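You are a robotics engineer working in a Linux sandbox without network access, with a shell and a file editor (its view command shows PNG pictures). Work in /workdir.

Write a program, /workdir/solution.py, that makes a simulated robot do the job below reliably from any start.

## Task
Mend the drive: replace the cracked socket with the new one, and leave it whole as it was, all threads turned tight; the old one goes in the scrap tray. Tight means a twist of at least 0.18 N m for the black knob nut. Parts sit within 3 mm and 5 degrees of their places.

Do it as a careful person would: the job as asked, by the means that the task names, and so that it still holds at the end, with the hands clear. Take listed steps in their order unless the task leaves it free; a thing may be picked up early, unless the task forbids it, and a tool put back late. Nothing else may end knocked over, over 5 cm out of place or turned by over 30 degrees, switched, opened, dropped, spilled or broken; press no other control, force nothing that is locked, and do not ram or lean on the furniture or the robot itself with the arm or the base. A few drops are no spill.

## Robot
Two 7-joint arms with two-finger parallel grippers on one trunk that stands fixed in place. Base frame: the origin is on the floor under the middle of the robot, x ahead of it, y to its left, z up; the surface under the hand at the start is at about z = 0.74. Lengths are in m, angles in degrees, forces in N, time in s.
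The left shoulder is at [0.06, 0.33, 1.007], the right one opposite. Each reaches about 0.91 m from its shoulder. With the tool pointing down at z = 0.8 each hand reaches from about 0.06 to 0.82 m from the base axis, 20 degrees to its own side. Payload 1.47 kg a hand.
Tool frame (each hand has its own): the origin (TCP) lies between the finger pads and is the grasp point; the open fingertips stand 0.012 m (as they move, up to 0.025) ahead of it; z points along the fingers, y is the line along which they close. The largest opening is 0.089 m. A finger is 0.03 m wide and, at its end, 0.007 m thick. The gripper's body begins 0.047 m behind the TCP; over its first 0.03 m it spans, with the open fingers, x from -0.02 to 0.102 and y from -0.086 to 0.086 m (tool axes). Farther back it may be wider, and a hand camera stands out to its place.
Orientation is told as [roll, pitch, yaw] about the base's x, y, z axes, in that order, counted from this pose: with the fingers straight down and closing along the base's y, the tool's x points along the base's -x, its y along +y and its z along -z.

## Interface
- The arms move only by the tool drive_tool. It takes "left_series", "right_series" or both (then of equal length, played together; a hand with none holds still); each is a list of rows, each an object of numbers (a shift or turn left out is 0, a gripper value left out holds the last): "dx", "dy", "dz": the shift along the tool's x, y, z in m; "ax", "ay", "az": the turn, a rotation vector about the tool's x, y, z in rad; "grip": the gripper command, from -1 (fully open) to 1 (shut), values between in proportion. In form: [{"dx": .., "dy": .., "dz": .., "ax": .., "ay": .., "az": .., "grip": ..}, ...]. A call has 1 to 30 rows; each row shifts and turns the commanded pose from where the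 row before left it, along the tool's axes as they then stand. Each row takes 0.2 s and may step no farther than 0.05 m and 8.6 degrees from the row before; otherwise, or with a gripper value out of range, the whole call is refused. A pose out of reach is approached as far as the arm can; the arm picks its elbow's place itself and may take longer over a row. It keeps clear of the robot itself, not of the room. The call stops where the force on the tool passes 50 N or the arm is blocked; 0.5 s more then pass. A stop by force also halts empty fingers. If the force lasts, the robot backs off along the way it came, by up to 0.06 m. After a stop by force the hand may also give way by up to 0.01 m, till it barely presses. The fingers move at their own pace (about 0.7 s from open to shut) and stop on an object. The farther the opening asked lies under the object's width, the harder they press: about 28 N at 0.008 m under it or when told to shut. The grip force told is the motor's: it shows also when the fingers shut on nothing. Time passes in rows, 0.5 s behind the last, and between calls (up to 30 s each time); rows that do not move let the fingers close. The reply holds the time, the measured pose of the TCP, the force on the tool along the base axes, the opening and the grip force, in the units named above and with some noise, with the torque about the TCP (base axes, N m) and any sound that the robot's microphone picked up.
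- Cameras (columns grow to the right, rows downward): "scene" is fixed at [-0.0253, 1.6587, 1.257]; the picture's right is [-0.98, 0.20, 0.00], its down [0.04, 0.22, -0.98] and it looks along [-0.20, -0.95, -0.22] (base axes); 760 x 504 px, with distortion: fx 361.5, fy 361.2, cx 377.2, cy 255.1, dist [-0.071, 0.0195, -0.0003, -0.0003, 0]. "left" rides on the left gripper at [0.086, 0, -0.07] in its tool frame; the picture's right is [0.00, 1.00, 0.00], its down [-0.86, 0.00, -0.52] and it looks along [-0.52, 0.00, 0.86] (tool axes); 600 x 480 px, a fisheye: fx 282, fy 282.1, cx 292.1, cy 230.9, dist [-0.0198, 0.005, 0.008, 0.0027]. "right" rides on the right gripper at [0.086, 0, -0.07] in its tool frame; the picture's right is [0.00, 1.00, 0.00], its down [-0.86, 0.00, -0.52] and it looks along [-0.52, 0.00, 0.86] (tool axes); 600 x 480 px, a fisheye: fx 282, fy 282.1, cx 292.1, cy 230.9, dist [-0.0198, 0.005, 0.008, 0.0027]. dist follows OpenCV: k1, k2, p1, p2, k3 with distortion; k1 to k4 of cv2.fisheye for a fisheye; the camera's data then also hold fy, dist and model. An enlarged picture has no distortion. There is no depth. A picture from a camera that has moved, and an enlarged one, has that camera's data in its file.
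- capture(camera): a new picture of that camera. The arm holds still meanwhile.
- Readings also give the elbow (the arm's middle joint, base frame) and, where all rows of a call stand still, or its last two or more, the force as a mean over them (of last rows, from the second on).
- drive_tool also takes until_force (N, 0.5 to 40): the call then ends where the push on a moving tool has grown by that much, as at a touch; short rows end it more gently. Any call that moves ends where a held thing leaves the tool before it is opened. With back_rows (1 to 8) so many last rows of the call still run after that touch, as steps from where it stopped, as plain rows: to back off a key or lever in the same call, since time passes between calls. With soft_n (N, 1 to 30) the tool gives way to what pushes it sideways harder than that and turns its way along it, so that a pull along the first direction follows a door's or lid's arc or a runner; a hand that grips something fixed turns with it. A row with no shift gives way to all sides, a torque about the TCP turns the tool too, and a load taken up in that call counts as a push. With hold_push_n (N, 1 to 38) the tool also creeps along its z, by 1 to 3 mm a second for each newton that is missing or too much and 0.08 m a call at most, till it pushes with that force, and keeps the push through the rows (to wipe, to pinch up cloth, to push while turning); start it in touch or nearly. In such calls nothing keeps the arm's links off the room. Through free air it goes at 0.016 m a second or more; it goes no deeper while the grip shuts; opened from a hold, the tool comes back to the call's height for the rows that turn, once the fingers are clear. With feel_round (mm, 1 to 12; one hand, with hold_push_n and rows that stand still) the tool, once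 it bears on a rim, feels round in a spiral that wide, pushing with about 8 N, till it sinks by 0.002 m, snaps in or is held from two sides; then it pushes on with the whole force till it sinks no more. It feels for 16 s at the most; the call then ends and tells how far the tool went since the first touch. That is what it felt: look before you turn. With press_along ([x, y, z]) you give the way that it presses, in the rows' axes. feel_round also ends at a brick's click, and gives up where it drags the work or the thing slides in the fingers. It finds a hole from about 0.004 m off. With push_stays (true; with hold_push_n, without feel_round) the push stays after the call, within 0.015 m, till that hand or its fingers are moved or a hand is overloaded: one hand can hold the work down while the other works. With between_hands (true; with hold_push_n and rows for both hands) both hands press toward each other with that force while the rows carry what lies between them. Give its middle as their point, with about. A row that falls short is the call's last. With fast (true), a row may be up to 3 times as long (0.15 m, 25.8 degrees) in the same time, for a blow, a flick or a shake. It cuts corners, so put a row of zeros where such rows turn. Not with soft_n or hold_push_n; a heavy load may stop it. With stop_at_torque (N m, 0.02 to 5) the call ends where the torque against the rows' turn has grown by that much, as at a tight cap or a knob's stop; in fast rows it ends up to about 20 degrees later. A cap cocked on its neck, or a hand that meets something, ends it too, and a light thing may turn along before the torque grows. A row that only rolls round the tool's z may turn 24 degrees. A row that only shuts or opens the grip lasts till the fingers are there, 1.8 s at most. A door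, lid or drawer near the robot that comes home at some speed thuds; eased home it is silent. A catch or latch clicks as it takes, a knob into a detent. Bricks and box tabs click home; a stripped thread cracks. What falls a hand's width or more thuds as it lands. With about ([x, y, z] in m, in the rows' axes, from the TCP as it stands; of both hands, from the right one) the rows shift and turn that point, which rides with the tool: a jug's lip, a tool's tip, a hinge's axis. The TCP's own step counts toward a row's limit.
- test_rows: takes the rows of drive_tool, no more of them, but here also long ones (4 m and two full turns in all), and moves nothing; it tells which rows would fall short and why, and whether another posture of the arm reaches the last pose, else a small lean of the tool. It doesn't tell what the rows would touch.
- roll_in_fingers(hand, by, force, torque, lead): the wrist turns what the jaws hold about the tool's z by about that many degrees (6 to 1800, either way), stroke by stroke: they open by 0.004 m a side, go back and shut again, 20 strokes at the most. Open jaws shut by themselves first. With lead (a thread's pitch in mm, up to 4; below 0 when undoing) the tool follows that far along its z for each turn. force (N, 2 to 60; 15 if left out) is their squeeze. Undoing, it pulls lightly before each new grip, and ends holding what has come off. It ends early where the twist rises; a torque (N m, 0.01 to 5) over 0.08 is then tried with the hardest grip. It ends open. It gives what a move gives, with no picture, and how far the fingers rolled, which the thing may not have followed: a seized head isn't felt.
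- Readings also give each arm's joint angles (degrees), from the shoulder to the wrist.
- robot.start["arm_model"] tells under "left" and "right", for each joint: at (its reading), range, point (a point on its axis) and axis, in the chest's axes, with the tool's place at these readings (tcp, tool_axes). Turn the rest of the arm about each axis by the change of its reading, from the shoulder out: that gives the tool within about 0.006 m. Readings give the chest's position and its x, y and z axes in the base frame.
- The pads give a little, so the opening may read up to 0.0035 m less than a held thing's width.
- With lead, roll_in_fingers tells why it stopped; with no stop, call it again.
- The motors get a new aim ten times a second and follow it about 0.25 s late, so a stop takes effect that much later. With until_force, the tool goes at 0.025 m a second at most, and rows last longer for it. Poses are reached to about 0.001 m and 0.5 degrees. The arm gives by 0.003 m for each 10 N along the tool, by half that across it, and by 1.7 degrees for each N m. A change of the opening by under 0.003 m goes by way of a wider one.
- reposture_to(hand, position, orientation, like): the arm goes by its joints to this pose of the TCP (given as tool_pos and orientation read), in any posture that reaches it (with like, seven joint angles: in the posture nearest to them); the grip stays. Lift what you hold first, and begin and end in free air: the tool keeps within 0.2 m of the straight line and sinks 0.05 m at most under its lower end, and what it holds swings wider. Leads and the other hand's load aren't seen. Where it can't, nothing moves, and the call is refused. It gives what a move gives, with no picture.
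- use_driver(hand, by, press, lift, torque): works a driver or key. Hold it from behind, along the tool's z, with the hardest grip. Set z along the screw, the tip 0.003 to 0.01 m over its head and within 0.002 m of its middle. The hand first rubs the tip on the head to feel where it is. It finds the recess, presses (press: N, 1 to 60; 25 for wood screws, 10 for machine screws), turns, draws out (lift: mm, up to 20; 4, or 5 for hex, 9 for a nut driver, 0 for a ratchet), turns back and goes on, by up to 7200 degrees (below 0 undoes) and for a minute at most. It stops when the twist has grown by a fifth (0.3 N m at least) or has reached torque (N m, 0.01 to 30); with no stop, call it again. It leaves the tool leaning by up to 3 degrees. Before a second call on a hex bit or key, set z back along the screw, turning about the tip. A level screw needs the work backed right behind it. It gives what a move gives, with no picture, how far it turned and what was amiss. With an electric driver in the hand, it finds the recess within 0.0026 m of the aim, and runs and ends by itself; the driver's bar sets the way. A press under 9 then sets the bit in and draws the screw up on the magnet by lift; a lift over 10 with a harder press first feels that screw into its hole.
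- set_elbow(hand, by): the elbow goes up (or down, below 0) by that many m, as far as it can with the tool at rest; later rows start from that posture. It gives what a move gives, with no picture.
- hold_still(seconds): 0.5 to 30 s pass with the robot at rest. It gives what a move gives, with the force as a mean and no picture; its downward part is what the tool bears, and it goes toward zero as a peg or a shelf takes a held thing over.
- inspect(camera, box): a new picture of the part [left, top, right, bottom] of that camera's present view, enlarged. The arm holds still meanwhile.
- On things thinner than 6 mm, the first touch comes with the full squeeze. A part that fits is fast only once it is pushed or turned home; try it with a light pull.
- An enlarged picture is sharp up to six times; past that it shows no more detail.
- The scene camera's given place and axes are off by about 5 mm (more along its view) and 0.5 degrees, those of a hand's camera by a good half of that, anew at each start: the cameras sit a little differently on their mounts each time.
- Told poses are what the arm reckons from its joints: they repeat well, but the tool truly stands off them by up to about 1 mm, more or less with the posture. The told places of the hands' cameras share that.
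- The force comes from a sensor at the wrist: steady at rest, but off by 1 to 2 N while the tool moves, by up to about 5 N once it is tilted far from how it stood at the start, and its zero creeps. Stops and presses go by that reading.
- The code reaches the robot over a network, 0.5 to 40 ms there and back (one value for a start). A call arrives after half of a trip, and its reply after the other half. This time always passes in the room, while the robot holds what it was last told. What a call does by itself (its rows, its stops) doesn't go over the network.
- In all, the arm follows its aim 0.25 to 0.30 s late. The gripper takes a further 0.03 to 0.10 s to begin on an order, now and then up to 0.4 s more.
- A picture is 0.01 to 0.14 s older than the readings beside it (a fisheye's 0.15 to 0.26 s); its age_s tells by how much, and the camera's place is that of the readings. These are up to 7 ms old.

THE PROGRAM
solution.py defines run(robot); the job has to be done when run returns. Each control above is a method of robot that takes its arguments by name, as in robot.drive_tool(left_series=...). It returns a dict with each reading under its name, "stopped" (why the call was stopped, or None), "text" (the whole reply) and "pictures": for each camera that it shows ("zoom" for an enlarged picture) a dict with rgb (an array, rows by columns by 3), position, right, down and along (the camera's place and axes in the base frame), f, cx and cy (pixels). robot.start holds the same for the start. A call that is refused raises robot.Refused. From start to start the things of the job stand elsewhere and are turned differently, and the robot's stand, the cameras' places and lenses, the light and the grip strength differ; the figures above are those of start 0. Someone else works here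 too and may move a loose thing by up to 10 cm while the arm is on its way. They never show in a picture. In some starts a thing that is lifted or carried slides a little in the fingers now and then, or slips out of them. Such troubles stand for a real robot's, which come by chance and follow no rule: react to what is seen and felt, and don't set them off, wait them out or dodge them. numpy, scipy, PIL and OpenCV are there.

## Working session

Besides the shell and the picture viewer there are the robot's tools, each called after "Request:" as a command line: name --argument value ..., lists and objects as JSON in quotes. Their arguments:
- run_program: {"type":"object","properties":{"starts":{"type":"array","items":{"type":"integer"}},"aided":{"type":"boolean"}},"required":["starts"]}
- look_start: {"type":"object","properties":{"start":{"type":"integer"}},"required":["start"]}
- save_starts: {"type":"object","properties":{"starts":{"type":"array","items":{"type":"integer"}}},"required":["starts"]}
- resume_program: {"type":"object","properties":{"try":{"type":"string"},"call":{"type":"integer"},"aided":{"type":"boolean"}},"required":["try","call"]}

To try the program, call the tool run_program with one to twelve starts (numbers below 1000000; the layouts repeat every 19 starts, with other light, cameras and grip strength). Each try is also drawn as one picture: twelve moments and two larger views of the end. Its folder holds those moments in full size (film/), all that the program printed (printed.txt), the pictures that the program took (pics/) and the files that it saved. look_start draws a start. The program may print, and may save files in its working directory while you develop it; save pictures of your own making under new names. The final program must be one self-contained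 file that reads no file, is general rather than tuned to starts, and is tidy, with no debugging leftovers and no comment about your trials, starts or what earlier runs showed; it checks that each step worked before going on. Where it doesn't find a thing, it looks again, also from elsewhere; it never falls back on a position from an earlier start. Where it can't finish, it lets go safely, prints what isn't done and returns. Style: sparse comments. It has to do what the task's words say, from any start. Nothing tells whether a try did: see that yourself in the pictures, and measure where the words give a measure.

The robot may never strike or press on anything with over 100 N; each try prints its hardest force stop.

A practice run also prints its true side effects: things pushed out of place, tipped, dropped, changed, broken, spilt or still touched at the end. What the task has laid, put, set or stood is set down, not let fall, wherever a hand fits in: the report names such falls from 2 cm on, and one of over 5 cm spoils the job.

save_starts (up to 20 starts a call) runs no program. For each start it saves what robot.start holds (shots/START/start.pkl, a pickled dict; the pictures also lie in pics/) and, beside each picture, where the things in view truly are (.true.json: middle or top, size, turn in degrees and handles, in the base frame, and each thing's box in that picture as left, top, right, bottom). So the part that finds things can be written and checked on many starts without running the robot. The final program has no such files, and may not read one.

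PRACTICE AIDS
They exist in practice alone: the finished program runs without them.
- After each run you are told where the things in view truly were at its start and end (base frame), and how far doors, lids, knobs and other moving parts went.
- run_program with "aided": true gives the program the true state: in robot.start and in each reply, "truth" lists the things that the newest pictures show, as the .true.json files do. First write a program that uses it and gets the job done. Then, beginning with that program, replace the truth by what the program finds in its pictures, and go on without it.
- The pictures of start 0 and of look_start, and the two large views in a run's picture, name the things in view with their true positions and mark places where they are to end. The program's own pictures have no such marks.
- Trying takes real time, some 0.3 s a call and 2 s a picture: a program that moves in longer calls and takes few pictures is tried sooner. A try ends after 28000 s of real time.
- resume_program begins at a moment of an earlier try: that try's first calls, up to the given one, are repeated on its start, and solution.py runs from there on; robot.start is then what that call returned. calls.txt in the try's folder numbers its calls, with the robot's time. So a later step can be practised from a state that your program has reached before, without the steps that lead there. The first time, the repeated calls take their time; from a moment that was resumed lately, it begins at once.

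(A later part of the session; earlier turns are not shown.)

Request:
run_program --starts '[20,21,22,23,24,25,26,27,28,29,49,31]' --aided true

```text
start 20: the program ran to its end; ended at 673 s after 410 calls; force stops 0; side effects: none; picture: runs/017_start20/film.png
truly, at the start (base frame, m): drive frame middle [0.539, 0.235, 0.805], turned -132.0 degrees; new socket middle [0.663, 0.054, 0.752], turned -25.0 degrees; keeper block middle [0.511, 0.195, 0.846], turned -132.0 degrees; drive motor middle [0.552, 0.262, 0.816], turned -132.0 degrees; pulley guard middle [0.543, 0.231, 0.872], turned -132.0 degrees; tension spring pack middle [0.489, 0.243, 0.864], turned -132.0 degrees; black knob nut middle [0.614, 0.308, 0.873], turned -132.0 degrees; black knob nut middle [0.473, 0.153, 0.873], turned -132.0 degrees; cracked socket middle [0.524, 0.209, 0.828], turned -132.0 degrees; scrap tray top [0.484, -0.113, 0.744], turned -41.0 degrees; scrap tray middle [0.484, -0.113, 0.752], turned -44.0 degrees
truly, at the end (base frame, m): drive frame middle [0.538, 0.235, 0.805], turned -132.0 degrees; new socket middle [0.645, 0.097, 0.751], turned -33.0 degrees; keeper block middle [0.688, 0.173, 0.751], turned 55.0 degrees; drive motor middle [0.426, 0.289, 0.779], turned 179.0 degrees; pulley guard middle [0.47, 0.424, 0.758], turned -172.0 degrees; tension spring pack middle [0.544, 0.295, 0.759], turned 45.0 degrees; black knob nut middle [0.672, 0.388, 0.75], turned 172.0 degrees; black knob nut middle [0.431, 0.23, 0.75], turned 52.0 degrees; cracked socket middle [0.539, 0.238, 0.824], turned -121.0 degrees; scrap tray top [0.484, -0.113, 0.744], turned -41.0 degrees; brass thumb nut middle [0.525, -0.625, 0.748], turned -90.0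 degrees
The drive is mended.

start 21: the program ran to its end; ended at 429 s after 249 calls; force stops 0; side effects: none; picture: runs/017_start21/film.png
truly, at the start (base frame, m): drive frame middle [0.601, 0.149, 0.805], turned -81.0 degrees; new socket middle [0.424, 0.09, 0.752], turned -81.0 degrees; keeper block middle [0.614, 0.102, 0.846], turned -81.0 degrees; drive motor middle [0.588, 0.176, 0.816], turned -81.0 degrees; pulley guard middle [0.607, 0.15, 0.872], turned -81.0 degrees; tension spring pack middle [0.564, 0.116, 0.864], turned -81.0 degrees; black knob nut middle [0.592, 0.254, 0.873], turned -81.0 degrees; black knob nut middle [0.623, 0.046, 0.873], turned -81.0 degrees; cracked socket middle [0.612, 0.121, 0.828], turned -81.0 degrees; scrap tray top [0.553, -0.223, 0.744], turned -86.0 degrees; scrap tray middle [0.553, -0.223, 0.752], turned -89.0 degrees
truly, at the end (base frame, m): drive frame middle [0.6, 0.149, 0.805], turned -81.0 degrees; new socket middle [0.424, 0.09, 0.752], turned -81.0 degrees; keeper block middle [0.614, 0.102, 0.846], turned -81.0 degrees; drive motor middle [0.588, 0.176, 0.816], turned -81.0 degrees; pulley guard middle [0.59, 0.151, 0.88], turned -80.0 degrees; tension spring pack middle [0.563, 0.115, 0.864], turned -81.0 degrees; black knob nut middle [0.574, 0.352, 0.75], turned 35.0 degrees; black knob nut middle [0.488, -0.019, 0.752], turned -39.0 degrees; cracked socket middle [0.611, 0.121, 0.828], turned -81.0 degrees; scrap tray top [0.553, -0.223, 0.744], turned -86.0 degrees
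Stopped: the drive or the tray is not where it was. Not done: spring pack; motor; keeper; cracked socket; new socket.

start 22: the program ran to its end; ended at 597 s after 367 calls; force stops 0; side effects: dr motor on the floor; picture: runs/017_start22/film.png
truly, at the start (base frame, m): drive frame middle [0.52, 0.138, 0.805], turned -99.0 degrees; new socket middle [0.547, -0.143, 0.752], turned -127.0 degrees; keeper block middle [0.519, 0.09, 0.846], turned -99.0 degrees; drive motor middle [0.517, 0.168, 0.816], turned -99.0 degrees; pulley guard middle [0.527, 0.137, 0.872], turned -99.0 degrees; tension spring pack middle [0.475, 0.118, 0.864], turned -99.0 degrees; black knob nut middle [0.544, 0.241, 0.873], turned -99.0 degrees; black knob nut middle [0.51, 0.034, 0.873], turned -99.0 degrees; cracked socket middle [0.522, 0.108, 0.828], turned -99.0 degrees; scrap tray top [0.536, -0.337, 0.744], turned -81.0 degrees
truly, at the end (base frame, m): drive frame middle [0.517, 0.139, 0.805], turned -99.0 degrees; new socket middle [0.547, -0.143, 0.752], turned -127.0 degrees; keeper block middle [0.506, 0.057, 0.825], turned -100.0 degrees; drive motor middle [0.523, 0.387, 0.036], turned -56.0 degrees; pulley guard middle [0.356, 0.112, 0.754], turned -98.0 degrees; tension spring pack middle [0.426, 0.176, 0.747], turned -130.0 degrees; black knob nut middle [0.574, 0.337, 0.755], turned 80.0 degrees; black knob nut middle [0.44, -0.051, 0.75], turned -14.0 degrees; cracked socket middle [0.519, 0.109, 0.828], turned -101.0 degrees; scrap tray top [0.536, -0.337, 0.744], turned -81.0 degrees
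Stopped: the fingers met something on the way to it. Not done: cracked socket; new socket.

start 23: the program ran to its end; ended at 670 s after 427 calls; force stops 0; side effects: none; picture: runs/017_start23/film.png
truly, at the start (base frame, m): drive frame middle [0.552, 0.173, 0.805], turned -85.0 degrees; new socket middle [0.406, 0.01, 0.752], turned -172.0 degrees; keeper block middle [0.562, 0.125, 0.846], turned -85.0 degrees; drive motor middle [0.541, 0.2, 0.816], turned -85.0 degrees; pulley guard middle [0.558, 0.173, 0.872], turned -85.0 degrees; tension spring pack middle [0.513, 0.142, 0.864], turned -85.0 degrees; black knob nut middle [0.55, 0.278, 0.873], turned -85.0 degrees; black knob nut middle [0.567, 0.069, 0.873], turned -85.0 degrees; cracked socket middle [0.561, 0.144, 0.828], turned -85.0 degrees; scrap tray top [0.573, -0.069, 0.744], turned 164.0 degrees; scrap tray middle [0.573, -0.069, 0.752], turned 161.0 degrees
truly, at the end (base frame, m): drive frame middle [0.55, 0.173, 0.805], turned -85.0 degrees; new socket middle [0.531, 0.173, 0.828], turned -91.0 degrees; keeper block middle [0.49, 0.237, 0.763], turned -175.0 degrees; drive motor middle [0.649, 0.221, 0.782], turned -44.0 degrees; pulley guard middle [0.725, 0.193, 0.758], turned -127.0 degrees; tension spring pack middle [0.448, 0.269, 0.747], turned 60.0 degrees; black knob nut middle [0.551, 0.334, 0.75], turned -104.0 degrees; black knob nut middle [0.775, 0.031, 0.75], turned 112.0 degrees; cracked socket middle [0.564, 0.138, 0.83], turned -89.0 degrees; scrap tray top [0.573, -0.069, 0.744], turned 164.0 degrees
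The drive is mended.

start 24: the program ran to its end; ended at 579 s after 359 calls; force stops 0; side effects: none; picture: runs/017_start24/film.png
truly, at the start (base frame, m): drive frame middle [0.571, 0.012, 0.805], turned -91.0 degrees; new socket middle [0.472, -0.223, 0.752], turned -15.0 degrees; keeper block middle [0.577, -0.036, 0.846], turned -91.0 degrees; drive motor middle [0.563, 0.04, 0.816], turned -91.0 degrees; pulley guard middle [0.578, 0.012, 0.872], turned -91.0 degrees; tension spring pack middle [0.529, -0.015, 0.864], turned -91.0 degrees; black knob nut middle [0.58, 0.117, 0.873], turned -91.0 degrees; black knob nut middle [0.576, -0.093, 0.873], turned -91.0 degrees; cracked socket middle [0.577, -0.018, 0.828], turned -91.0 degrees; scrap tray top [0.509, -0.418, 0.744], turned -81.0 degrees; scrap tray middle [0.509, -0.418, 0.752], turned -84.0 degrees
truly, at the end (base frame, m): drive frame middle [0.57, 0.012, 0.805], turned -91.0 degrees; new socket middle [0.472, -0.223, 0.752], turned -15.0 degrees; keeper block middle [0.575, -0.072, 0.825], turned 89.0 degrees; drive motor middle [0.683, 0.099, 0.789], turned -43.0 degrees; pulley guard middle [0.392, 0.009, 0.754], turned -91.0 degrees; tension spring pack middle [0.449, -0.018, 0.747], turned 132.0 degrees; black knob nut middle [0.693, 0.055, 0.75], turned -109.0 degrees; black knob nut middle [0.4, -0.1, 0.756], turned -100.0 degrees; cracked socket middle [0.575, -0.018, 0.828], turned -90.0 degrees; scrap tray top [0.509, -0.418, 0.744], turned -81.0 degrees; scrap tray middle [0.509, -0.418, 0.752], turned -84.0 degrees
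Stopped: the fingers met something on the way to it. Not done: cracked socket; new socket.

start 25: the program ran to its end; ended at 816 s after 482 calls; force stops 0; side effects: none; picture: runs/017_start25/film.png
truly, at the start (base frame, m): drive frame middle [0.672, 0.097, 0.805], turned -87.0 degrees; new socket middle [0.518, 0.235, 0.752], turned 47.0 degrees; keeper block middle [0.681, 0.05, 0.846], turned -87.0 degrees; drive motor middle [0.662, 0.125, 0.816], turned -87.0 degrees; pulley guard middle [0.678, 0.098, 0.872], turned -87.0 degrees; tension spring pack middle [0.632, 0.068, 0.864], turned -87.0 degrees; black knob nut middle [0.673, 0.202, 0.873], turned -87.0 degrees; black knob nut middle [0.684, -0.007, 0.873], turned -87.0 degrees; cracked socket middle [0.68, 0.068, 0.828], turned -87.0 degrees; scrap tray top [0.78, -0.171, 0.744], turned -129.0 degrees
truly, at the end (base frame, m): drive frame middle [0.671, 0.097, 0.805], turned -87.0 degrees; new socket middle [0.643, 0.149, 0.765], turned 180.0 degrees; keeper block middle [0.586, 0.073, 0.758], turned 3.0 degrees; drive motor middle [0.415, -0.034, 0.744], turned -84.0 degrees; pulley guard middle [0.541, 0.015, 0.754], turned -79.0 degrees; tension spring pack middle [0.595, 0.135, 0.747], turned -96.0 degrees; black knob nut middle [0.622, 0.198, 0.767], turned -86.0 degrees; black knob nut middle [0.512, -0.121, 0.752], turned 37.0 degrees; cracked socket middle [0.681, 0.063, 0.83], turned -88.0 degrees; scrap tray top [0.78, -0.171, 0.744], turned -129.0 degrees
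The drive is mended.

start 26: the program ran to its end; ended at 389 s after 218 calls; force stops 0; side effects: none; picture: runs/017_start26/film.png
truly, at the start (base frame, m): drive frame middle [0.574, 0.179, 0.805], turned -152.0 degrees; new socket middle [0.449, -0.222, 0.752], turned -54.0 degrees; keeper block middle [0.535, 0.15, 0.846], turned -152.0 degrees; drive motor middle [0.595, 0.2, 0.816], turned -152.0 degrees; pulley guard middle [0.577, 0.173, 0.872], turned -152.0 degrees; tension spring pack middle [0.53, 0.202, 0.864], turned -152.0 degrees; black knob nut middle [0.669, 0.223, 0.873], turned -152.0 degrees; black knob nut middle [0.484, 0.123, 0.873], turned -152.0 degrees; cracked socket middle [0.551, 0.159, 0.828], turned -152.0 degrees; scrap tray top [0.665, -0.208, 0.744], turned -79.0 degrees
truly, at the end (base frame, m): drive frame middle [0.573, 0.179, 0.805], turned -152.0 degrees; new socket middle [0.449, -0.222, 0.752], turned -54.0 degrees; keeper block middle [0.534, 0.151, 0.846], turned -152.0 degrees; drive motor middle [0.594, 0.2, 0.816], turned -152.0 degrees; pulley guard middle [0.529, 0.291, 0.754], turned -150.0 degrees; tension spring pack middle [0.529, 0.203, 0.864], turned -152.0 degrees; black knob nut middle [0.604, 0.345, 0.75], turned 180.0 degrees; black knob nut middle [0.525, 0.01, 0.75], turned 122.0 degrees; cracked socket middle [0.55, 0.16, 0.828], turned -152.0 degrees; scrap tray top [0.665, -0.208, 0.744], turned -79.0 degrees
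Stopped: it slipped out of the fingers. Not done: guard; spring pack; motor; keeper; cracked socket; new socket.

start 27: the program ran to its end; ended at 695 s after 433 calls; force stops 0; side effects: none; picture: runs/017_start27/film.png
truly, at the start (base frame, m): drive frame middle [0.615, 0.238, 0.805], turned -41.0 degrees; new socket middle [0.566, -0.06, 0.752], turned 179.0 degrees; keeper block middle [0.655, 0.211, 0.846], turned -41.0 degrees; drive motor middle [0.588, 0.25, 0.816], turned -41.0 degrees; pulley guard middle [0.619, 0.242, 0.872], turned -41.0 degrees; tension spring pack middle [0.608, 0.188, 0.864], turned -41.0 degrees; black knob nut middle [0.54, 0.311, 0.873], turned -41.0 degrees; black knob nut middle [0.698, 0.174, 0.873], turned -41.0 degrees; cracked socket middle [0.641, 0.223, 0.828], turned -41.0 degrees; scrap tray top [0.693, -0.025, 0.744], turned -100.0 degrees
truly, at the end (base frame, m): drive frame middle [0.615, 0.237, 0.805], turned -41.0 degrees; new socket middle [0.633, 0.23, 0.853], turned -44.0 degrees; keeper block middle [0.677, 0.18, 0.825], turned -40.0 degrees; drive motor middle [0.632, 0.507, 0.776], turned 45.0 degrees; pulley guard middle [0.648, 0.316, 0.758], turned -42.0 degrees; tension spring pack middle [0.544, 0.132, 0.747], turned -105.0 degrees; black knob nut middle [0.523, 0.43, 0.75], turned -93.0 degrees; black knob nut middle [0.724, 0.327, 0.75], turned -96.0 degrees; cracked socket middle [0.643, 0.221, 0.832], turned -40.0 degrees; scrap tray top [0.693, -0.025, 0.744], turned -100.0 degrees
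The drive is mended.

start 28: the program ran to its end; ended at 671 s after 405 calls; force stops 0; side effects: none; picture: runs/017_start28/film.png
truly, at the start (base frame, m): drive frame middle [0.599, 0.245, 0.805], turned -112.0 degrees; new socket middle [0.522, -0.177, 0.752], turned 171.0 degrees; keeper block middle [0.586, 0.198, 0.846], turned -112.0 degrees; drive motor middle [0.602, 0.274, 0.816], turned -112.0 degrees; pulley guard middle [0.605, 0.242, 0.872], turned -112.0 degrees; tension spring pack middle [0.55, 0.235, 0.864], turned -112.0 degrees; black knob nut middle [0.645, 0.339, 0.873], turned -112.0 degrees; black knob nut middle [0.565, 0.145, 0.873], turned -112.0 degrees; cracked socket middle [0.594, 0.215, 0.828], turned -112.0 degrees; scrap tray top [0.515, 0.001, 0.744], turned 180.0 degrees; scrap tray middle [0.515, 0.001, 0.752], turned 177.0 degrees
truly, at the end (base frame, m): drive frame middle [0.598, 0.245, 0.805], turned -112.0 degrees; new socket middle [0.595, 0.213, 0.854], turned -123.0 degrees; keeper block middle [0.648, 0.129, 0.751], turned 179.0 degrees; drive motor middle [0.548, 0.332, 0.782], turned -35.0 degrees; pulley guard middle [0.399, 0.322, 0.754], turned -99.0 degrees; tension spring pack middle [0.557, 0.291, 0.759], turned 62.0 degrees; black knob nut middle [0.777, 0.262, 0.755], turned -19.0 degrees; black knob nut middle [0.679, 0.075, 0.752], turned 109.0 degrees; cracked socket middle [0.59, 0.206, 0.832], turned -112.0 degrees; scrap tray top [0.515, 0.001, 0.744], turned 180.0 degrees; brass thumb nut middle [0.525, -0.625, 0.748], turned -90.0 degrees
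The drive is mended.

start 29: the program ran to its end; ended at 690 s after 425 calls; force stops 0; side effects: none; picture: runs/017_start29/film.png
truly, at the start (base frame, m): drive frame middle [0.568, 0.191, 0.805], turned -85.0 degrees; new socket middle [0.448, 0.143, 0.752], turned -48.0 degrees; keeper block middle [0.579, 0.144, 0.846], turned -85.0 degrees; drive motor middle [0.557, 0.219, 0.816], turned -85.0 degrees; pulley guard middle [0.575, 0.192, 0.872], turned -85.0 degrees; tension spring pack middle [0.53, 0.16, 0.864], turned -85.0 degrees; black knob nut middle [0.566, 0.296, 0.873], turned -85.0 degrees; black knob nut middle [0.584, 0.087, 0.873], turned -85.0 degrees; cracked socket middle [0.578, 0.162, 0.828], turned -85.0 degrees; scrap tray top [0.561, -0.026, 0.744], turned -176.0 degrees; scrap tray middle [0.561, -0.026, 0.752], turned -179.0 degrees; drive leaflet middle [0.809, 0.175, 0.873], turned -86.0 degrees
truly, at the end (base frame, m): drive frame middle [0.568, 0.191, 0.805], turned -85.0 degrees; new socket middle [0.516, 0.084, 0.764], turned 27.0 degrees; keeper block middle [0.534, 0.373, 0.75], turned -104.0 degrees; drive motor middle [0.518, 0.221, 0.776], turned -62.0 degrees; pulley guard middle [0.523, 0.427, 0.754], turned 5.0 degrees; tension spring pack middle [0.525, 0.393, 0.747], turned -11.0 degrees; black knob nut middle [0.403, 0.456, 0.75], turned 161.0 degrees; black knob nut middle [0.521, 0.329, 0.75], turned 58.0 degrees; cracked socket middle [0.572, 0.186, 0.831], turned -87.0 degrees; scrap tray top [0.561, -0.026, 0.744], turned -176.0 degrees; brass thumb nut middle [0.525, -0.625, 0.748], turned -90.0 degrees
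The drive is mended.

start 49: the program ran to its end; ended at 257 s after 138 calls; force stops 0; side effects: none; picture: runs/017_start49/film.png
truly, at the start (base frame, m): drive frame middle [0.658, 0.081, 0.805], turned -65.0 degrees; new socket middle [0.48, -0.063, 0.752], turned -143.0 degrees; keeper block middle [0.684, 0.04, 0.846], turned -65.0 degrees; drive motor middle [0.638, 0.104, 0.816], turned -65.0 degrees; pulley guard middle [0.664, 0.084, 0.872], turned -65.0 degrees; tension spring pack middle [0.632, 0.039, 0.864], turned -65.0 degrees; black knob nut middle [0.619, 0.179, 0.873], turned -65.0 degrees; black knob nut middle [0.708, -0.011, 0.873], turned -65.0 degrees; cracked socket middle [0.676, 0.057, 0.828], turned -65.0 degrees; scrap tray top [0.583, -0.246, 0.744], turned -117.0 degrees; scrap tray middle [0.583, -0.246, 0.752], turned -120.0 degrees
truly, at the end (base frame, m): drive frame middle [0.657, 0.081, 0.805], turned -65.0 degrees; new socket middle [0.48, -0.063, 0.752], turned -143.0 degrees; keeper block middle [0.683, 0.04, 0.846], turned -65.0 degrees; drive motor middle [0.638, 0.103, 0.816], turned -65.0 degrees; pulley guard middle [0.663, 0.085, 0.872], turned -65.0 degrees; tension spring pack middle [0.631, 0.039, 0.864], turned -65.0 degrees; black knob nut middle [0.594, 0.18, 0.762], turned -176.0 degrees; black knob nut middle [0.707, -0.012, 0.874], turned -67.0 degrees; cracked socket middle [0.676, 0.057, 0.828], turned -65.0 degrees; scrap tray top [0.583, -0.246, 0.744], turned -117.0 degrees
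Stopped: it does not come loose. Not done: second knob nut; guard; spring pack; motor; keeper; cracked socket; new socket.

start 31: the program ran to its end; ended at 419 s after 231 calls; force stops 0; side effects: none; picture: runs/017_start31/film.png
truly, at the start (base frame, m): drive frame middle [0.55, 0.135, 0.805], turned -122.0 degrees; new socket middle [0.557, -0.112, 0.752], turned 37.0 degrees; keeper block middle [0.531, 0.091, 0.846], turned -122.0 degrees; drive motor middle [0.558, 0.164, 0.816], turned -122.0 degrees; pulley guard middle [0.556, 0.132, 0.872], turned -122.0 degrees; tension spring pack middle [0.501, 0.133, 0.864], turned -122.0 degrees; black knob nut middle [0.611, 0.221, 0.873], turned -122.0 degrees; black knob nut middle [0.501, 0.042, 0.873], turned -122.0 degrees; cracked socket middle [0.54, 0.106, 0.828], turned -122.0 degrees; scrap tray top [0.716, -0.355, 0.744], turned -126.0 degrees
truly, at the end (base frame, m): drive frame middle [0.548, 0.136, 0.805], turned -123.0 degrees; new socket middle [0.557, -0.112, 0.752], turned 37.0 degrees; keeper block middle [0.527, 0.092, 0.846], turned -122.0 degrees; drive motor middle [0.556, 0.164, 0.816], turned -123.0 degrees; pulley guard middle [0.656, 0.023, 0.754], turned -113.0 degrees; tension spring pack middle [0.498, 0.135, 0.864], turned -123.0 degrees; black knob nut middle [0.535, 0.198, 0.767], turned 59.0 degrees; black knob nut middle [0.029, 0.161, 0.06], turned 70.0 degrees; cracked socket middle [0.537, 0.107, 0.828], turned -123.0 degrees; scrap tray top [0.716, -0.355, 0.744], turned -126.0 degrees
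Stopped: the fingers met something on the way to it. Not done: spring pack; motor; keeper; cracked socket; new socket.
```

```bash
cd /workdir; grep -h "NOTE" runs/017_*/log.txt -H | sed -E 's/runs\/017_start([0-9]+)\/log.txt:NOTE (dropped )?/\1 /; s/ +/ /g' | sort -k2,3 -s
```

```text
20 cracked socket on from z132 D [-3. -8. 83.] tilt 90 foot 59 moved 33 v 62
23 cracked socket on from z132 D [38. 1. 90.] tilt 91 foot 74 moved 8 v 62
25 cracked socket on from z141 D [36. 2. 89.] tilt 91 foot 73 moved 24 v 62
27 cracked socket on from z149 D [31. 0. 91.] tilt 7 foot 76 moved 21 v 64
28 cracked socket on from z141 D [38. 0. 91.] tilt 8 foot 76 moved 13 v 62
29 cracked socket on from z131 D [ 6. -3. 90.] tilt 12 foot 72 moved 23 v 62
20 first knob nut off from z100 D [-203. -11. 10.] tilt 0 foot 0 moved 13 v 8
21 first knob nut off from z75 D [-205. -3. 10.] tilt 0 foot 0 moved 22 v 8
22 first knob nut off from z168 D [-205. 15. 15.] tilt 90 foot -6 moved 39 v 8
23 first knob nut on from z147 D [-160. 6. 10.] tilt 0 foot 0 moved 39 v 8
24 first knob nut on from z158 D [-64. 102. 10.] tilt 180 foot 0 moved 102 v 8
25 first knob nut on from z158 D [-103. -51. 27.] tilt 90 foot 9 moved 22 v 8
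26 first knob nut on from z164 D [-106. -137. 10.] tilt 180 foot 0 moved 112 v 8
27 first knob nut off from z110 D [-195. 78. 10.] tilt 0 foot 0 moved 12 v 10
28 first knob nut on from z157 D [-85. 152. 15.] tilt 90 foot -2 moved 157 v 8
29 first knob nut on from z147 D [-279. -147. 10.] tilt 180 foot 0 moved 203 v 8
31 first knob nut on from z155 D [-97. -6. 133.] tilt 0 foot 123 moved 14 v 8
49 first knob nut on from z164 D [-117. -22. 22.] tilt 180 foot 12 moved 27 v 8
20 guard off from z54 D [ -73. -116. 18.] tilt 90 foot 0 moved 29 v 26
22 guard off from z147 D [ 53. -160. 15.] tilt 0 foot 0 moved 14 v 26
23 guard off from z148 D [-27. 78. 23.] tilt 62 foot 0 moved 53 v 26
24 guard off from z148 D [ 9. -183. 15.] tilt 0 foot 0 moved 36 v 26
25 guard off from z121 D [ 78. -156. 15.] tilt 0 foot 0 moved 10 v 26
27 guard off from z97 D [-25. 91. 18.] tilt 90 foot 0 moved 49 v 28
28 guard off from z131 D [ -6. -167. 15.] tilt 0 foot 0 moved 23 v 26
29 guard off from z69 D [-227. -29. 14.] tilt 0 foot 0 moved 10 v 26
21 guard on from z158 D [ -4. -16. 140.] tilt 42 foot 117 moved 14 v 26
31 guard on from z158 D [ 22. -2. 150.] tilt 3 foot 128 moved 7 v 26
20 keeper off from z66 D [-56. 146. 11.] tilt 90 foot 0 moved 12 v 53
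29 keeper off from z141 D [-185. -22. 10.] tilt 0 foot 0 moved 13 v 53
22 keeper on from z140 D [80. -3. 86.] tilt 35 foot 69 moved 39 v 53
23 keeper on from z140 D [-69. -61. 22.] tilt 90 foot 12 moved 103 v 53
24 keeper on from z141 D [83. 1. 85.] tilt 160 foot 72 moved 22 v 53
25 keeper on from z140 D [ 19. -92. 18.] tilt 82 foot 0 moved 97 v 53
27 keeper on from z149 D [83. -8. 84.] tilt 22 foot 70 moved 3 v 55
28 keeper on from z140 D [87. 84. 10.] tilt 90 foot 0 moved 93 v 53
20 motor off from z91 D [ 36. -126. 39.] tilt 81 foot -28 moved 108 v 44
22 motor off from z62 D [-246. -41. -704.] tilt 88 foot -759 moved 238 v 44
25 motor off from z54 D [ 118. -269. 4.] tilt 90 foot -52 moved 113 v 44
27 motor off from z100 D [-165. 208. 36.] tilt 88 foot -19 moved 110 v 46
28 motor off from z47 D [-62. -86. 42.] tilt 88 foot -4 moved 75 v 44
23 motor on from z118 D [-40. 96. 41.] tilt 97 foot -19 moved 97 v 44
24 motor on from z117 D [-90. 105. 49.] tilt 95 foot -10 moved 86 v 44
29 motor on from z118 D [-34. -53. 36.] tilt 96 foot -29 moved 87 v 44
20 new socket on from z132 D [ 29. 165. 10.] tilt 90 foot 0 moved 129 v 71
23 new socket on from z141 D [ -3. -26. 87.] tilt 0 foot 76 moved 10 v 71
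25 new socket on from z130 D [-53. -32. 24.] tilt 91 foot 12 moved 86 v 71
27 new socket on from z141 D [ 18. 0. 112.] tilt 2 foot 100 moved 12 v 73
28 new socket on from z148 D [ 30. 3. 113.] tilt 3 foot 100 moved 10 v 71
29 new socket on from z140 D [101. -68. 23.] tilt 9 foot 7 moved 101 v 71
20 second knob nut on from z148 D [112. 6. 133.] tilt 0 foot 123 moved 5 v 17
21 second knob nut on from z157 D [ 149. -143. 12.] tilt 39 foot -8 moved 156 v 17
22 second knob nut off from z121 D [201. -54. 10.] tilt 0 foot 0 moved 19 v 17
23 second knob nut off from z104 D [ 53. 116. 10.] tilt 0 foot 0 moved 9 v 17
24 second knob nut on from z158 D [113. 10. 133.] tilt 0 foot 123 moved 17 v 17
25 second knob nut on from z157 D [109. -12. 133.] tilt 0 foot 123 moved 11 v 17
26 second knob nut off from z71 D [123. 119. 10.] tilt 0 foot 0 moved 10 v 17
27 second knob nut off from z53 D [ 24. 132. 10.] tilt 0 foot 0 moved 6 v 19
28 second knob nut off from z103 D [108. 109. 10.] tilt 0 foot 0 moved 21 v 17
29 second knob nut off from z165 D [-101. -29. 22.] tilt 0 foot 12 moved 95 v 17
31 second knob nut on from z165 D [ 88. 6. 133.] tilt 0 foot 123 moved 19 v 17
20 spring pack on from z147 D [ 27. -40. 127.] tilt 56 foot 117 moved 20 v 35
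22 spring pack on from z147 D [ -21. -101. 7.] tilt 90 foot 0 moved 60 v 35
23 spring pack on from z147 D [ 37. -44. 127.] tilt 6 foot 117 moved 7 v 35
24 spring pack on from z148 D [ 40. -54. 126.] tilt 15 foot 116 moved 3 v 35
25 spring pack off from z101 D [-12. -88. 7.] tilt 0 foot 0 moved 65 v 35
27 spring pack on from z147 D [ 17. -132. 7.] tilt 90 foot 0 moved 68 v 37
28 spring pack on from z147 D [-28. -62. 19.] tilt 0 foot 12 moved 89 v 35
29 spring pack off from z119 D [-197. -36. 7.] tilt 0 foot 0 moved 15 v 35
```

```bash
cd /workdir && wc -l src/* && cat dev/build.sh && cat src/a_head.py src/b_solid.py src/c_parts.py
```

```text
  108 src/a_head.py
  145 src/b_solid.py
   59 src/c_parts.py
  213 src/d_view.py
  108 src/e_find.py
  186 src/f_arm.py
  108 src/g_parts.py
  179 src/h_scene.py
  400 src/i_job.py
 1506 total
cd /workdir; cat src/[a-z]_*.py > /tmp/clean.py; if [ "$1" = clean ]; then cp /tmp/clean.py solution.py; else cat /tmp/clean.py dev/hook.py $1 > solution.py; fi; python3 -c "import ast;ast.parse(open('solution.py').read())"; wc -l solution.py
"""Mend the carriage drive: strip it, swap the cracked socket, and build it up again.

Poses are 4x4 matrices in metres. Shapes are given in millimetres, each part in its own frame.
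"""
import time
from collections import namedtuple
from copy import copy
from functools import cached_property, lru_cache, partial
from itertools import islice, product

import cv2
import numpy as np
from scipy.spatial import ConvexHull
from scipy.spatial.transform import Rotation

MM = 0.001
X, Y, UP = np.eye(3)
DOWN = np.diag([-1.0, 1.0, -1.0])
BENCH = 0.74


class Trouble(Exception):
    """A step that did not work out."""


def unit(vectors):
    return vectors / (np.linalg.norm(vectors, axis=-1, keepdims=True) + 1e-12)


def ramp(values, zero, one):
    return np.clip((values - zero) / (one - zero), 0, 1)


def turn(axis, degrees):
    return Rotation.from_rotvec(axis * np.radians(degrees)).as_matrix()


def angle_between(a, b):
    return np.degrees(np.arccos(np.clip(a @ b, -1, 1)))


def laying(down):
    """A rotation that makes this direction point straight down."""
    axis = np.cross(UP, down)
    return turn(unit(axis) if axis @ axis > 1e-12 else X, angle_between(down, -UP))


def pose(position=(0, 0, 0), rotation=np.eye(3)):
    T = np.eye(4)
    T[:3, :3], T[:3, 3] = rotation, position
    return T


def flat(x, y, z, yaw=0.0):
    return pose((x, y, z), turn(UP, yaw))


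def inv(T):
    return pose(-T[:3, :3].T @ T[:3, 3], T[:3, :3].T)


def apply(T, points):
    return np.asarray(points) @ T[:3, :3].T + T[:3, 3]


def shifted(T, shift):
    return pose(T[:3, 3] + shift, T[:3, :3])


def raised(T, height):
    return shifted(T, UP * height)


def backed(T, distance):
    return shifted(T, -distance * T[:3, 2])


def nudged(T, twist):
    """T shifted and turned about its own origin, along the axes of its parent frame."""
    return pose(T[:3, 3] + twist[:3], Rotation.from_rotvec(twist[3:]).as_matrix() @ T[:3, :3])


def twist_between(A, B):
    return np.r_[B[:3, 3] - A[:3, 3], Rotation.from_matrix(B[:3, :3] @ A[:3, :3].T).as_rotvec()]


def apart(A, B):
    """Distance in metres and angle in degrees between two poses."""
    twist = twist_between(A, B)
    return np.linalg.norm(twist[:3]), np.degrees(np.linalg.norm(twist[3:]))


def yaw_of(T):
    return np.degrees(np.arctan2(T[1, 0] - T[0, 1], T[0, 0] + T[1, 1]))


def tilt_of(T):
    return angle_between(T[:3, 2], UP)


def levelled(T):
    return flat(*T[:3, 3], yaw_of(T))


def spread(shift_mm, turn_degrees):
    return np.r_[np.broadcast_to(shift_mm, 3) * MM, np.radians(np.broadcast_to(turn_degrees, 3))]


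# ---------------------------------------------------------------- shapes

class Solid:
    """A convex piece spanned by two rings of corners."""

    def __init__(self, low, high, smooth=False, drawn=True):
        low, high = np.asarray(low, float) * MM, np.asarray(high, float) * MM
        self.low, self.high, self.smooth, self.drawn = low, high, smooth, drawn
        self.corners = np.vstack([low, high])
        self.centre = self.corners.mean(0)
        self.radius = np.linalg.norm(self.corners - self.centre, axis=1).max()
        sides = np.cross(np.roll(high, -1, 0) - low, high - np.roll(low, -1, 0))
        caps = [np.cross(ring - ring.mean(0), np.roll(ring, -1, 0) - ring.mean(0)).sum(0) for ring in (low, high)]
        normals = unit(np.vstack([sides, caps]))
        anchors = np.vstack([low, low[:1], high[:1]])
        self.normals = normals * np.sign(((anchors - self.centre) * normals).sum(1))[:, None]
        self.offsets = (anchors * self.normals).sum(1)

    def moved(self, T):
        return Solid(apply(T, self.low) / MM, apply(T, self.high) / MM, self.smooth, self.drawn)

    def edges(self):
        """Each edge as (start, end, normal on one side, normal on the other, whether it is a crease)."""
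        n = len(self.low)
        for i in range(n):
            j = (i + 1) % n
            yield self.low[i], self.low[j], self.normals[i], self.normals[n], True
            yield self.high[i], self.high[j], self.normals[i], self.normals[n + 1], True
            yield self.low[j], self.high[j], self.normals[i], self.normals[j], not self.smooth

    def skin(self):
        """Points along the edges, under a centimetre apart."""
        return np.vstack([np.linspace(a, b, 1 + int(np.linalg.norm(b - a) / 0.008), endpoint=False)
                          for a, b, *_ in self.edges()] + [self.corners])

    def distance(self, points):
        return (points @ self.normals.T - self.offsets).max(-1)

    def hides(self, points, eye):
        """Which of the points lie behind this solid as seen from the eye."""
        rays, towards = eye - points, eye - self.centre
        near = np.flatnonzero((rays @ towards) ** 2 > (rays ** 2).sum(1) * (towards @ towards - self.radius ** 2))
        room = self.offsets - 0.15 * MM - points[near] @ self.normals.T
        rate = rays[near] @ self.normals.T
        reach = room / np.where(np.abs(rate) < 1e-12, 1e-12, rate)
        enter = np.where(rate <= -1e-12, reach, 0).max(1, initial=0)
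        leave = np.where(rate > -1e-12, reach, 1).min(1, initial=1)
        hidden = np.zeros(len(points), bool)
        hidden[near] = enter < leave
        return hidden


def level(outline, z):
    return np.c_[outline, np.full(len(outline), float(z))]


def rectangle(x0, x1, y0, y1):
    return np.array([(x0, y0), (x1, y0), (x1, y1), (x0, y1)], float)


def circle(x, y, radius, sides=32, phase=0.0):
    angles = np.radians(phase) + np.arange(sides) * 2 * np.pi / sides
    return np.c_[x + radius * np.cos(angles), y + radius * np.sin(angles)]


def prism(outline, z0, z1, **kind):
    return Solid(level(outline, z0), level(outline, z1), **kind)


def box(x0, x1, y0, y1, z0, z1, **kind):
    return prism(rectangle(x0, x1, y0, y1), z0, z1, **kind)


def rod(x, y, radius, z0, z1):
    return prism(circle(x, y, radius, 32 if radius > 6 else 16), z0, z1, smooth=True)


class Shape:
    """Solids, plus outlines marked on their top faces, with sample points along all that shows as an edge."""

    def __init__(self, solids, marks=(), spacing=2.0):
        self.solids, self.marks, self.spacing = solids, marks, spacing
        self.corners = np.vstack([solid.corners for solid in solids])
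        self.middle = (self.corners.min(0) + self.corners.max(0)) / 2
        self.radius = np.linalg.norm(self.corners - self.middle, axis=1).max()
        edges = [edge for solid in solids if solid.drawn for edge in solid.edges()]
        edges += [(a * MM, b * MM, UP, UP, True) for ring in marks for a, b in zip(ring, np.roll(ring, -1, 0))]
        if not edges:
            return
        starts, ends, first, second, crease = map(np.array, zip(*edges))
        counts = np.maximum(1, np.round(np.linalg.norm(ends - starts, axis=1) / (spacing * MM))).astype(int)
        which = np.repeat(np.arange(len(edges)), counts)
        along = np.concatenate([(np.arange(count) + 0.5) / count for count in counts])
        points = starts[which] + (ends - starts)[which] * along[:, None]
        first, second = first[which], second[which]
        keep = (first == second).all(1) | ((self.distance(points + 0.3 * MM * (first - 0.3 * second)) > 0)
                                           & (self.distance(points + 0.3 * MM * (second - 0.3 * first)) > 0))
        self.points, self.first, self.second = points[keep], first[keep], second[keep]
        self.tangents, self.crease = unit(ends - starts)[which][keep], crease[which][keep]

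    @cached_property
    def skin(self):
        points = np.vstack([solid.skin() for solid in self.solids])
        return points[np.unique(np.round(points / 0.003), axis=0, return_index=True)[1]]

    @cached_property
    def footings(self):
        """The directions that can point down while the shape lies still on a level surface, steadiest first."""
        centre = np.average([solid.centre for solid in self.solids], 0, [ConvexHull(solid.corners).volume for solid in self.solids])
        normals, offsets = np.split(ConvexHull(self.corners).equations, [3], 1)
        heights = -offsets[:, 0] - normals @ centre
        stable = ((centre + normals * heights[:, None]) @ normals.T + offsets.T).max(1) < 0.1 * MM
        return normals[stable][np.argsort(heights[stable])]

    def distance(self, points):
        return np.min([solid.distance(points) for solid in self.solids], axis=0)

    def facing(self, eye):
        """Indices of the samples that show as edges from the eye, if nothing is in the way."""
        first = ((eye - self.points) * self.first).sum(1) > 0
        second = ((eye - self.points) * self.second).sum(1) > 0
        return np.flatnonzero(np.where(self.crease, first | second, first != second))

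    def resting(self, rotation):
        """The pose in which the shape, so turned, stands on z = 0."""
        return pose(-UP * (self.corners @ rotation.T)[:, 2].min(), rotation)


def joined(placed):
    """One shape made of several (shape, pose) pairs."""
    solids = [solid.moved(T) for shape, T in placed for solid in shape.solids]
    marks = [apply(T, ring * MM) / MM for shape, T in placed for ring in shape.marks]
    return Shape(solids, marks, 2.5)


def gap(first, first_pose, second, second_pose):
    """Roughly how far apart two shapes are; below zero they overlap."""
    relative = inv(first_pose) @ second_pose
    apart_by = np.linalg.norm(apply(relative, second.middle) - first.middle) - first.radius - second.radius
    if apart_by > 0.02:
        return apart_by
    return min(first.distance(apply(relative, second.skin)).min(),
               second.distance(apply(inv(relative), first.skin)).min())


def frame_shape():
    solids = [box(-126.9, 126.9, -68, 54, 0, 12), box(-6.9, 77.9, -35.7, 35.7, 72.4, 75.8),
              box(43.1, 61.9, -58.1, -38.1, 12, 117), box(44, 62.5, -58.5, -37.5, 117.1, 122, drawn=False),
              box(29.5, 66.5, -14.5, 14.5, 75.8, 81, drawn=False)]
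    marks = [level(rectangle(-92.5, -22.3, -60.2, -44.1), 12), level(circle(-42.2, 0, 29), 20)]
    for side in (1, -1):
        solids += [box(-5, 77.8, side * 32.1, side * 35.7, 12, 72.4),
                   rod(48, side * 25, 6.5, 75.8, 96), rod(48, side * 25, 3, 96, 112.7),
                   prism(circle(side * 105, 0, 9, 6, 90), 12, 117.9), rod(side * 105, 0, 2.95, 117.9, 129.9)]
        marks += [level(circle(x, side * 46.1, 4.4, 12), 12.8) for x in (12.9, 93)]
    return Shape(solids, marks, 2.5)


def socket_shape():
    solids = [box(3.6, 33.4, -10.8, 10.8, 0, 19.5), rod(-25.5, 0, 8, 0, 23.55), box(-20, 3.6, -4.8, 4.8, 0, 11)]
    return Shape(solids, [level(circle(-25.5, 0, 5.7, 24), 23.55)], 1.5)


def keeper_shape():
    return Shape([box(-10.95, 10.95, -33.95, 33.95, 0, 20)], [level(circle(0, y, 3.65, 16), 20) for y in (25, -25)], 1.5)


def motor_shape():
    solids = [rod(0, 0, 24, 0, 79), rod(0, 0, 26.1, 79, 105.05), box(20, 55.6, -9.8, 9.8, 88.5, 104.8),
              box(36.05, 54, -56.9, -9.8, 103, 104.75), box(36.1, 38, -56.85, -39.1, 104.75, 116.75),
              rod(0, 0, 7.25, 112, 113), rod(0, 0, 5.6, 113, 126.25), rod(0, 0, 7.25, 126.25, 127.25),
              rod(46, 0, 3.5, 73, 88.5), box(-30, -23, -6, 6, 30, 42, drawn=False)]
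    return Shape(solids, [level(circle(x, y, 4.15, 12), 106.5) for x, y in ((18, 4), (-15, -9), (-18, 7))])


def spring_shape():
    coil = circle(0, 6.8, 5.75, 12)
    solids = [box(side * 23.55, side * 30.45, -6.8, 6.8, 0, 13.65) for side in (1, -1)]
    solids.append(Solid(np.c_[np.full(12, -23.55), coil], np.c_[np.full(12, 23.55), coil], drawn=False))
    return Shape(solids, spacing=1.0)


def guard_shape():
    solids = [box(-67.9, 67.9, -18.3, 18.3, 0, 28.6)]
    solids += [box(side * 67.9, side * 118, -13.85, 13.85, 1, 5.8) for side in (1, -1)]
    return Shape(solids, [level(circle(x, 0, 3.65, 16), 5.8) for x in (105, -105)], 2.5)


def nut_shape():
    lobe = np.array([(11.5, -3.5), (14.95, -1.5), (14.95, 1.5), (11.5, 3.5)])
    solids = [prism(np.vstack([lobe, -lobe]) @ turn(UP, angle)[:2, :2], 7, 20) for angle in (0, 45, 90, 135)]
    solids += [prism(circle(0, 0, 12, 16), 7, 20, drawn=False), prism(circle(0, 0, 7, 12), 0, 7, drawn=False)]
    return Shape(solids, [level(circle(0, 0, 3.35, 16), 20)], 1.2)


def tray_shape():
    low, high = rectangle(-66, 66, -51, 51), rectangle(-70, 70, -55, 55)
    solids = [prism(low, 0, 4)]
    for side in ([0, 1], [1, 2], [2, 3], [3, 0]):
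        rings = [np.vstack([ring[side], (ring - 2.5 * np.sign(ring))[side[::-1]]]) for ring in (low, high)]
        solids.append(Solid(level(rings[0], 0), level(rings[1], 25)))
    return Shape(solids, spacing=4)
```

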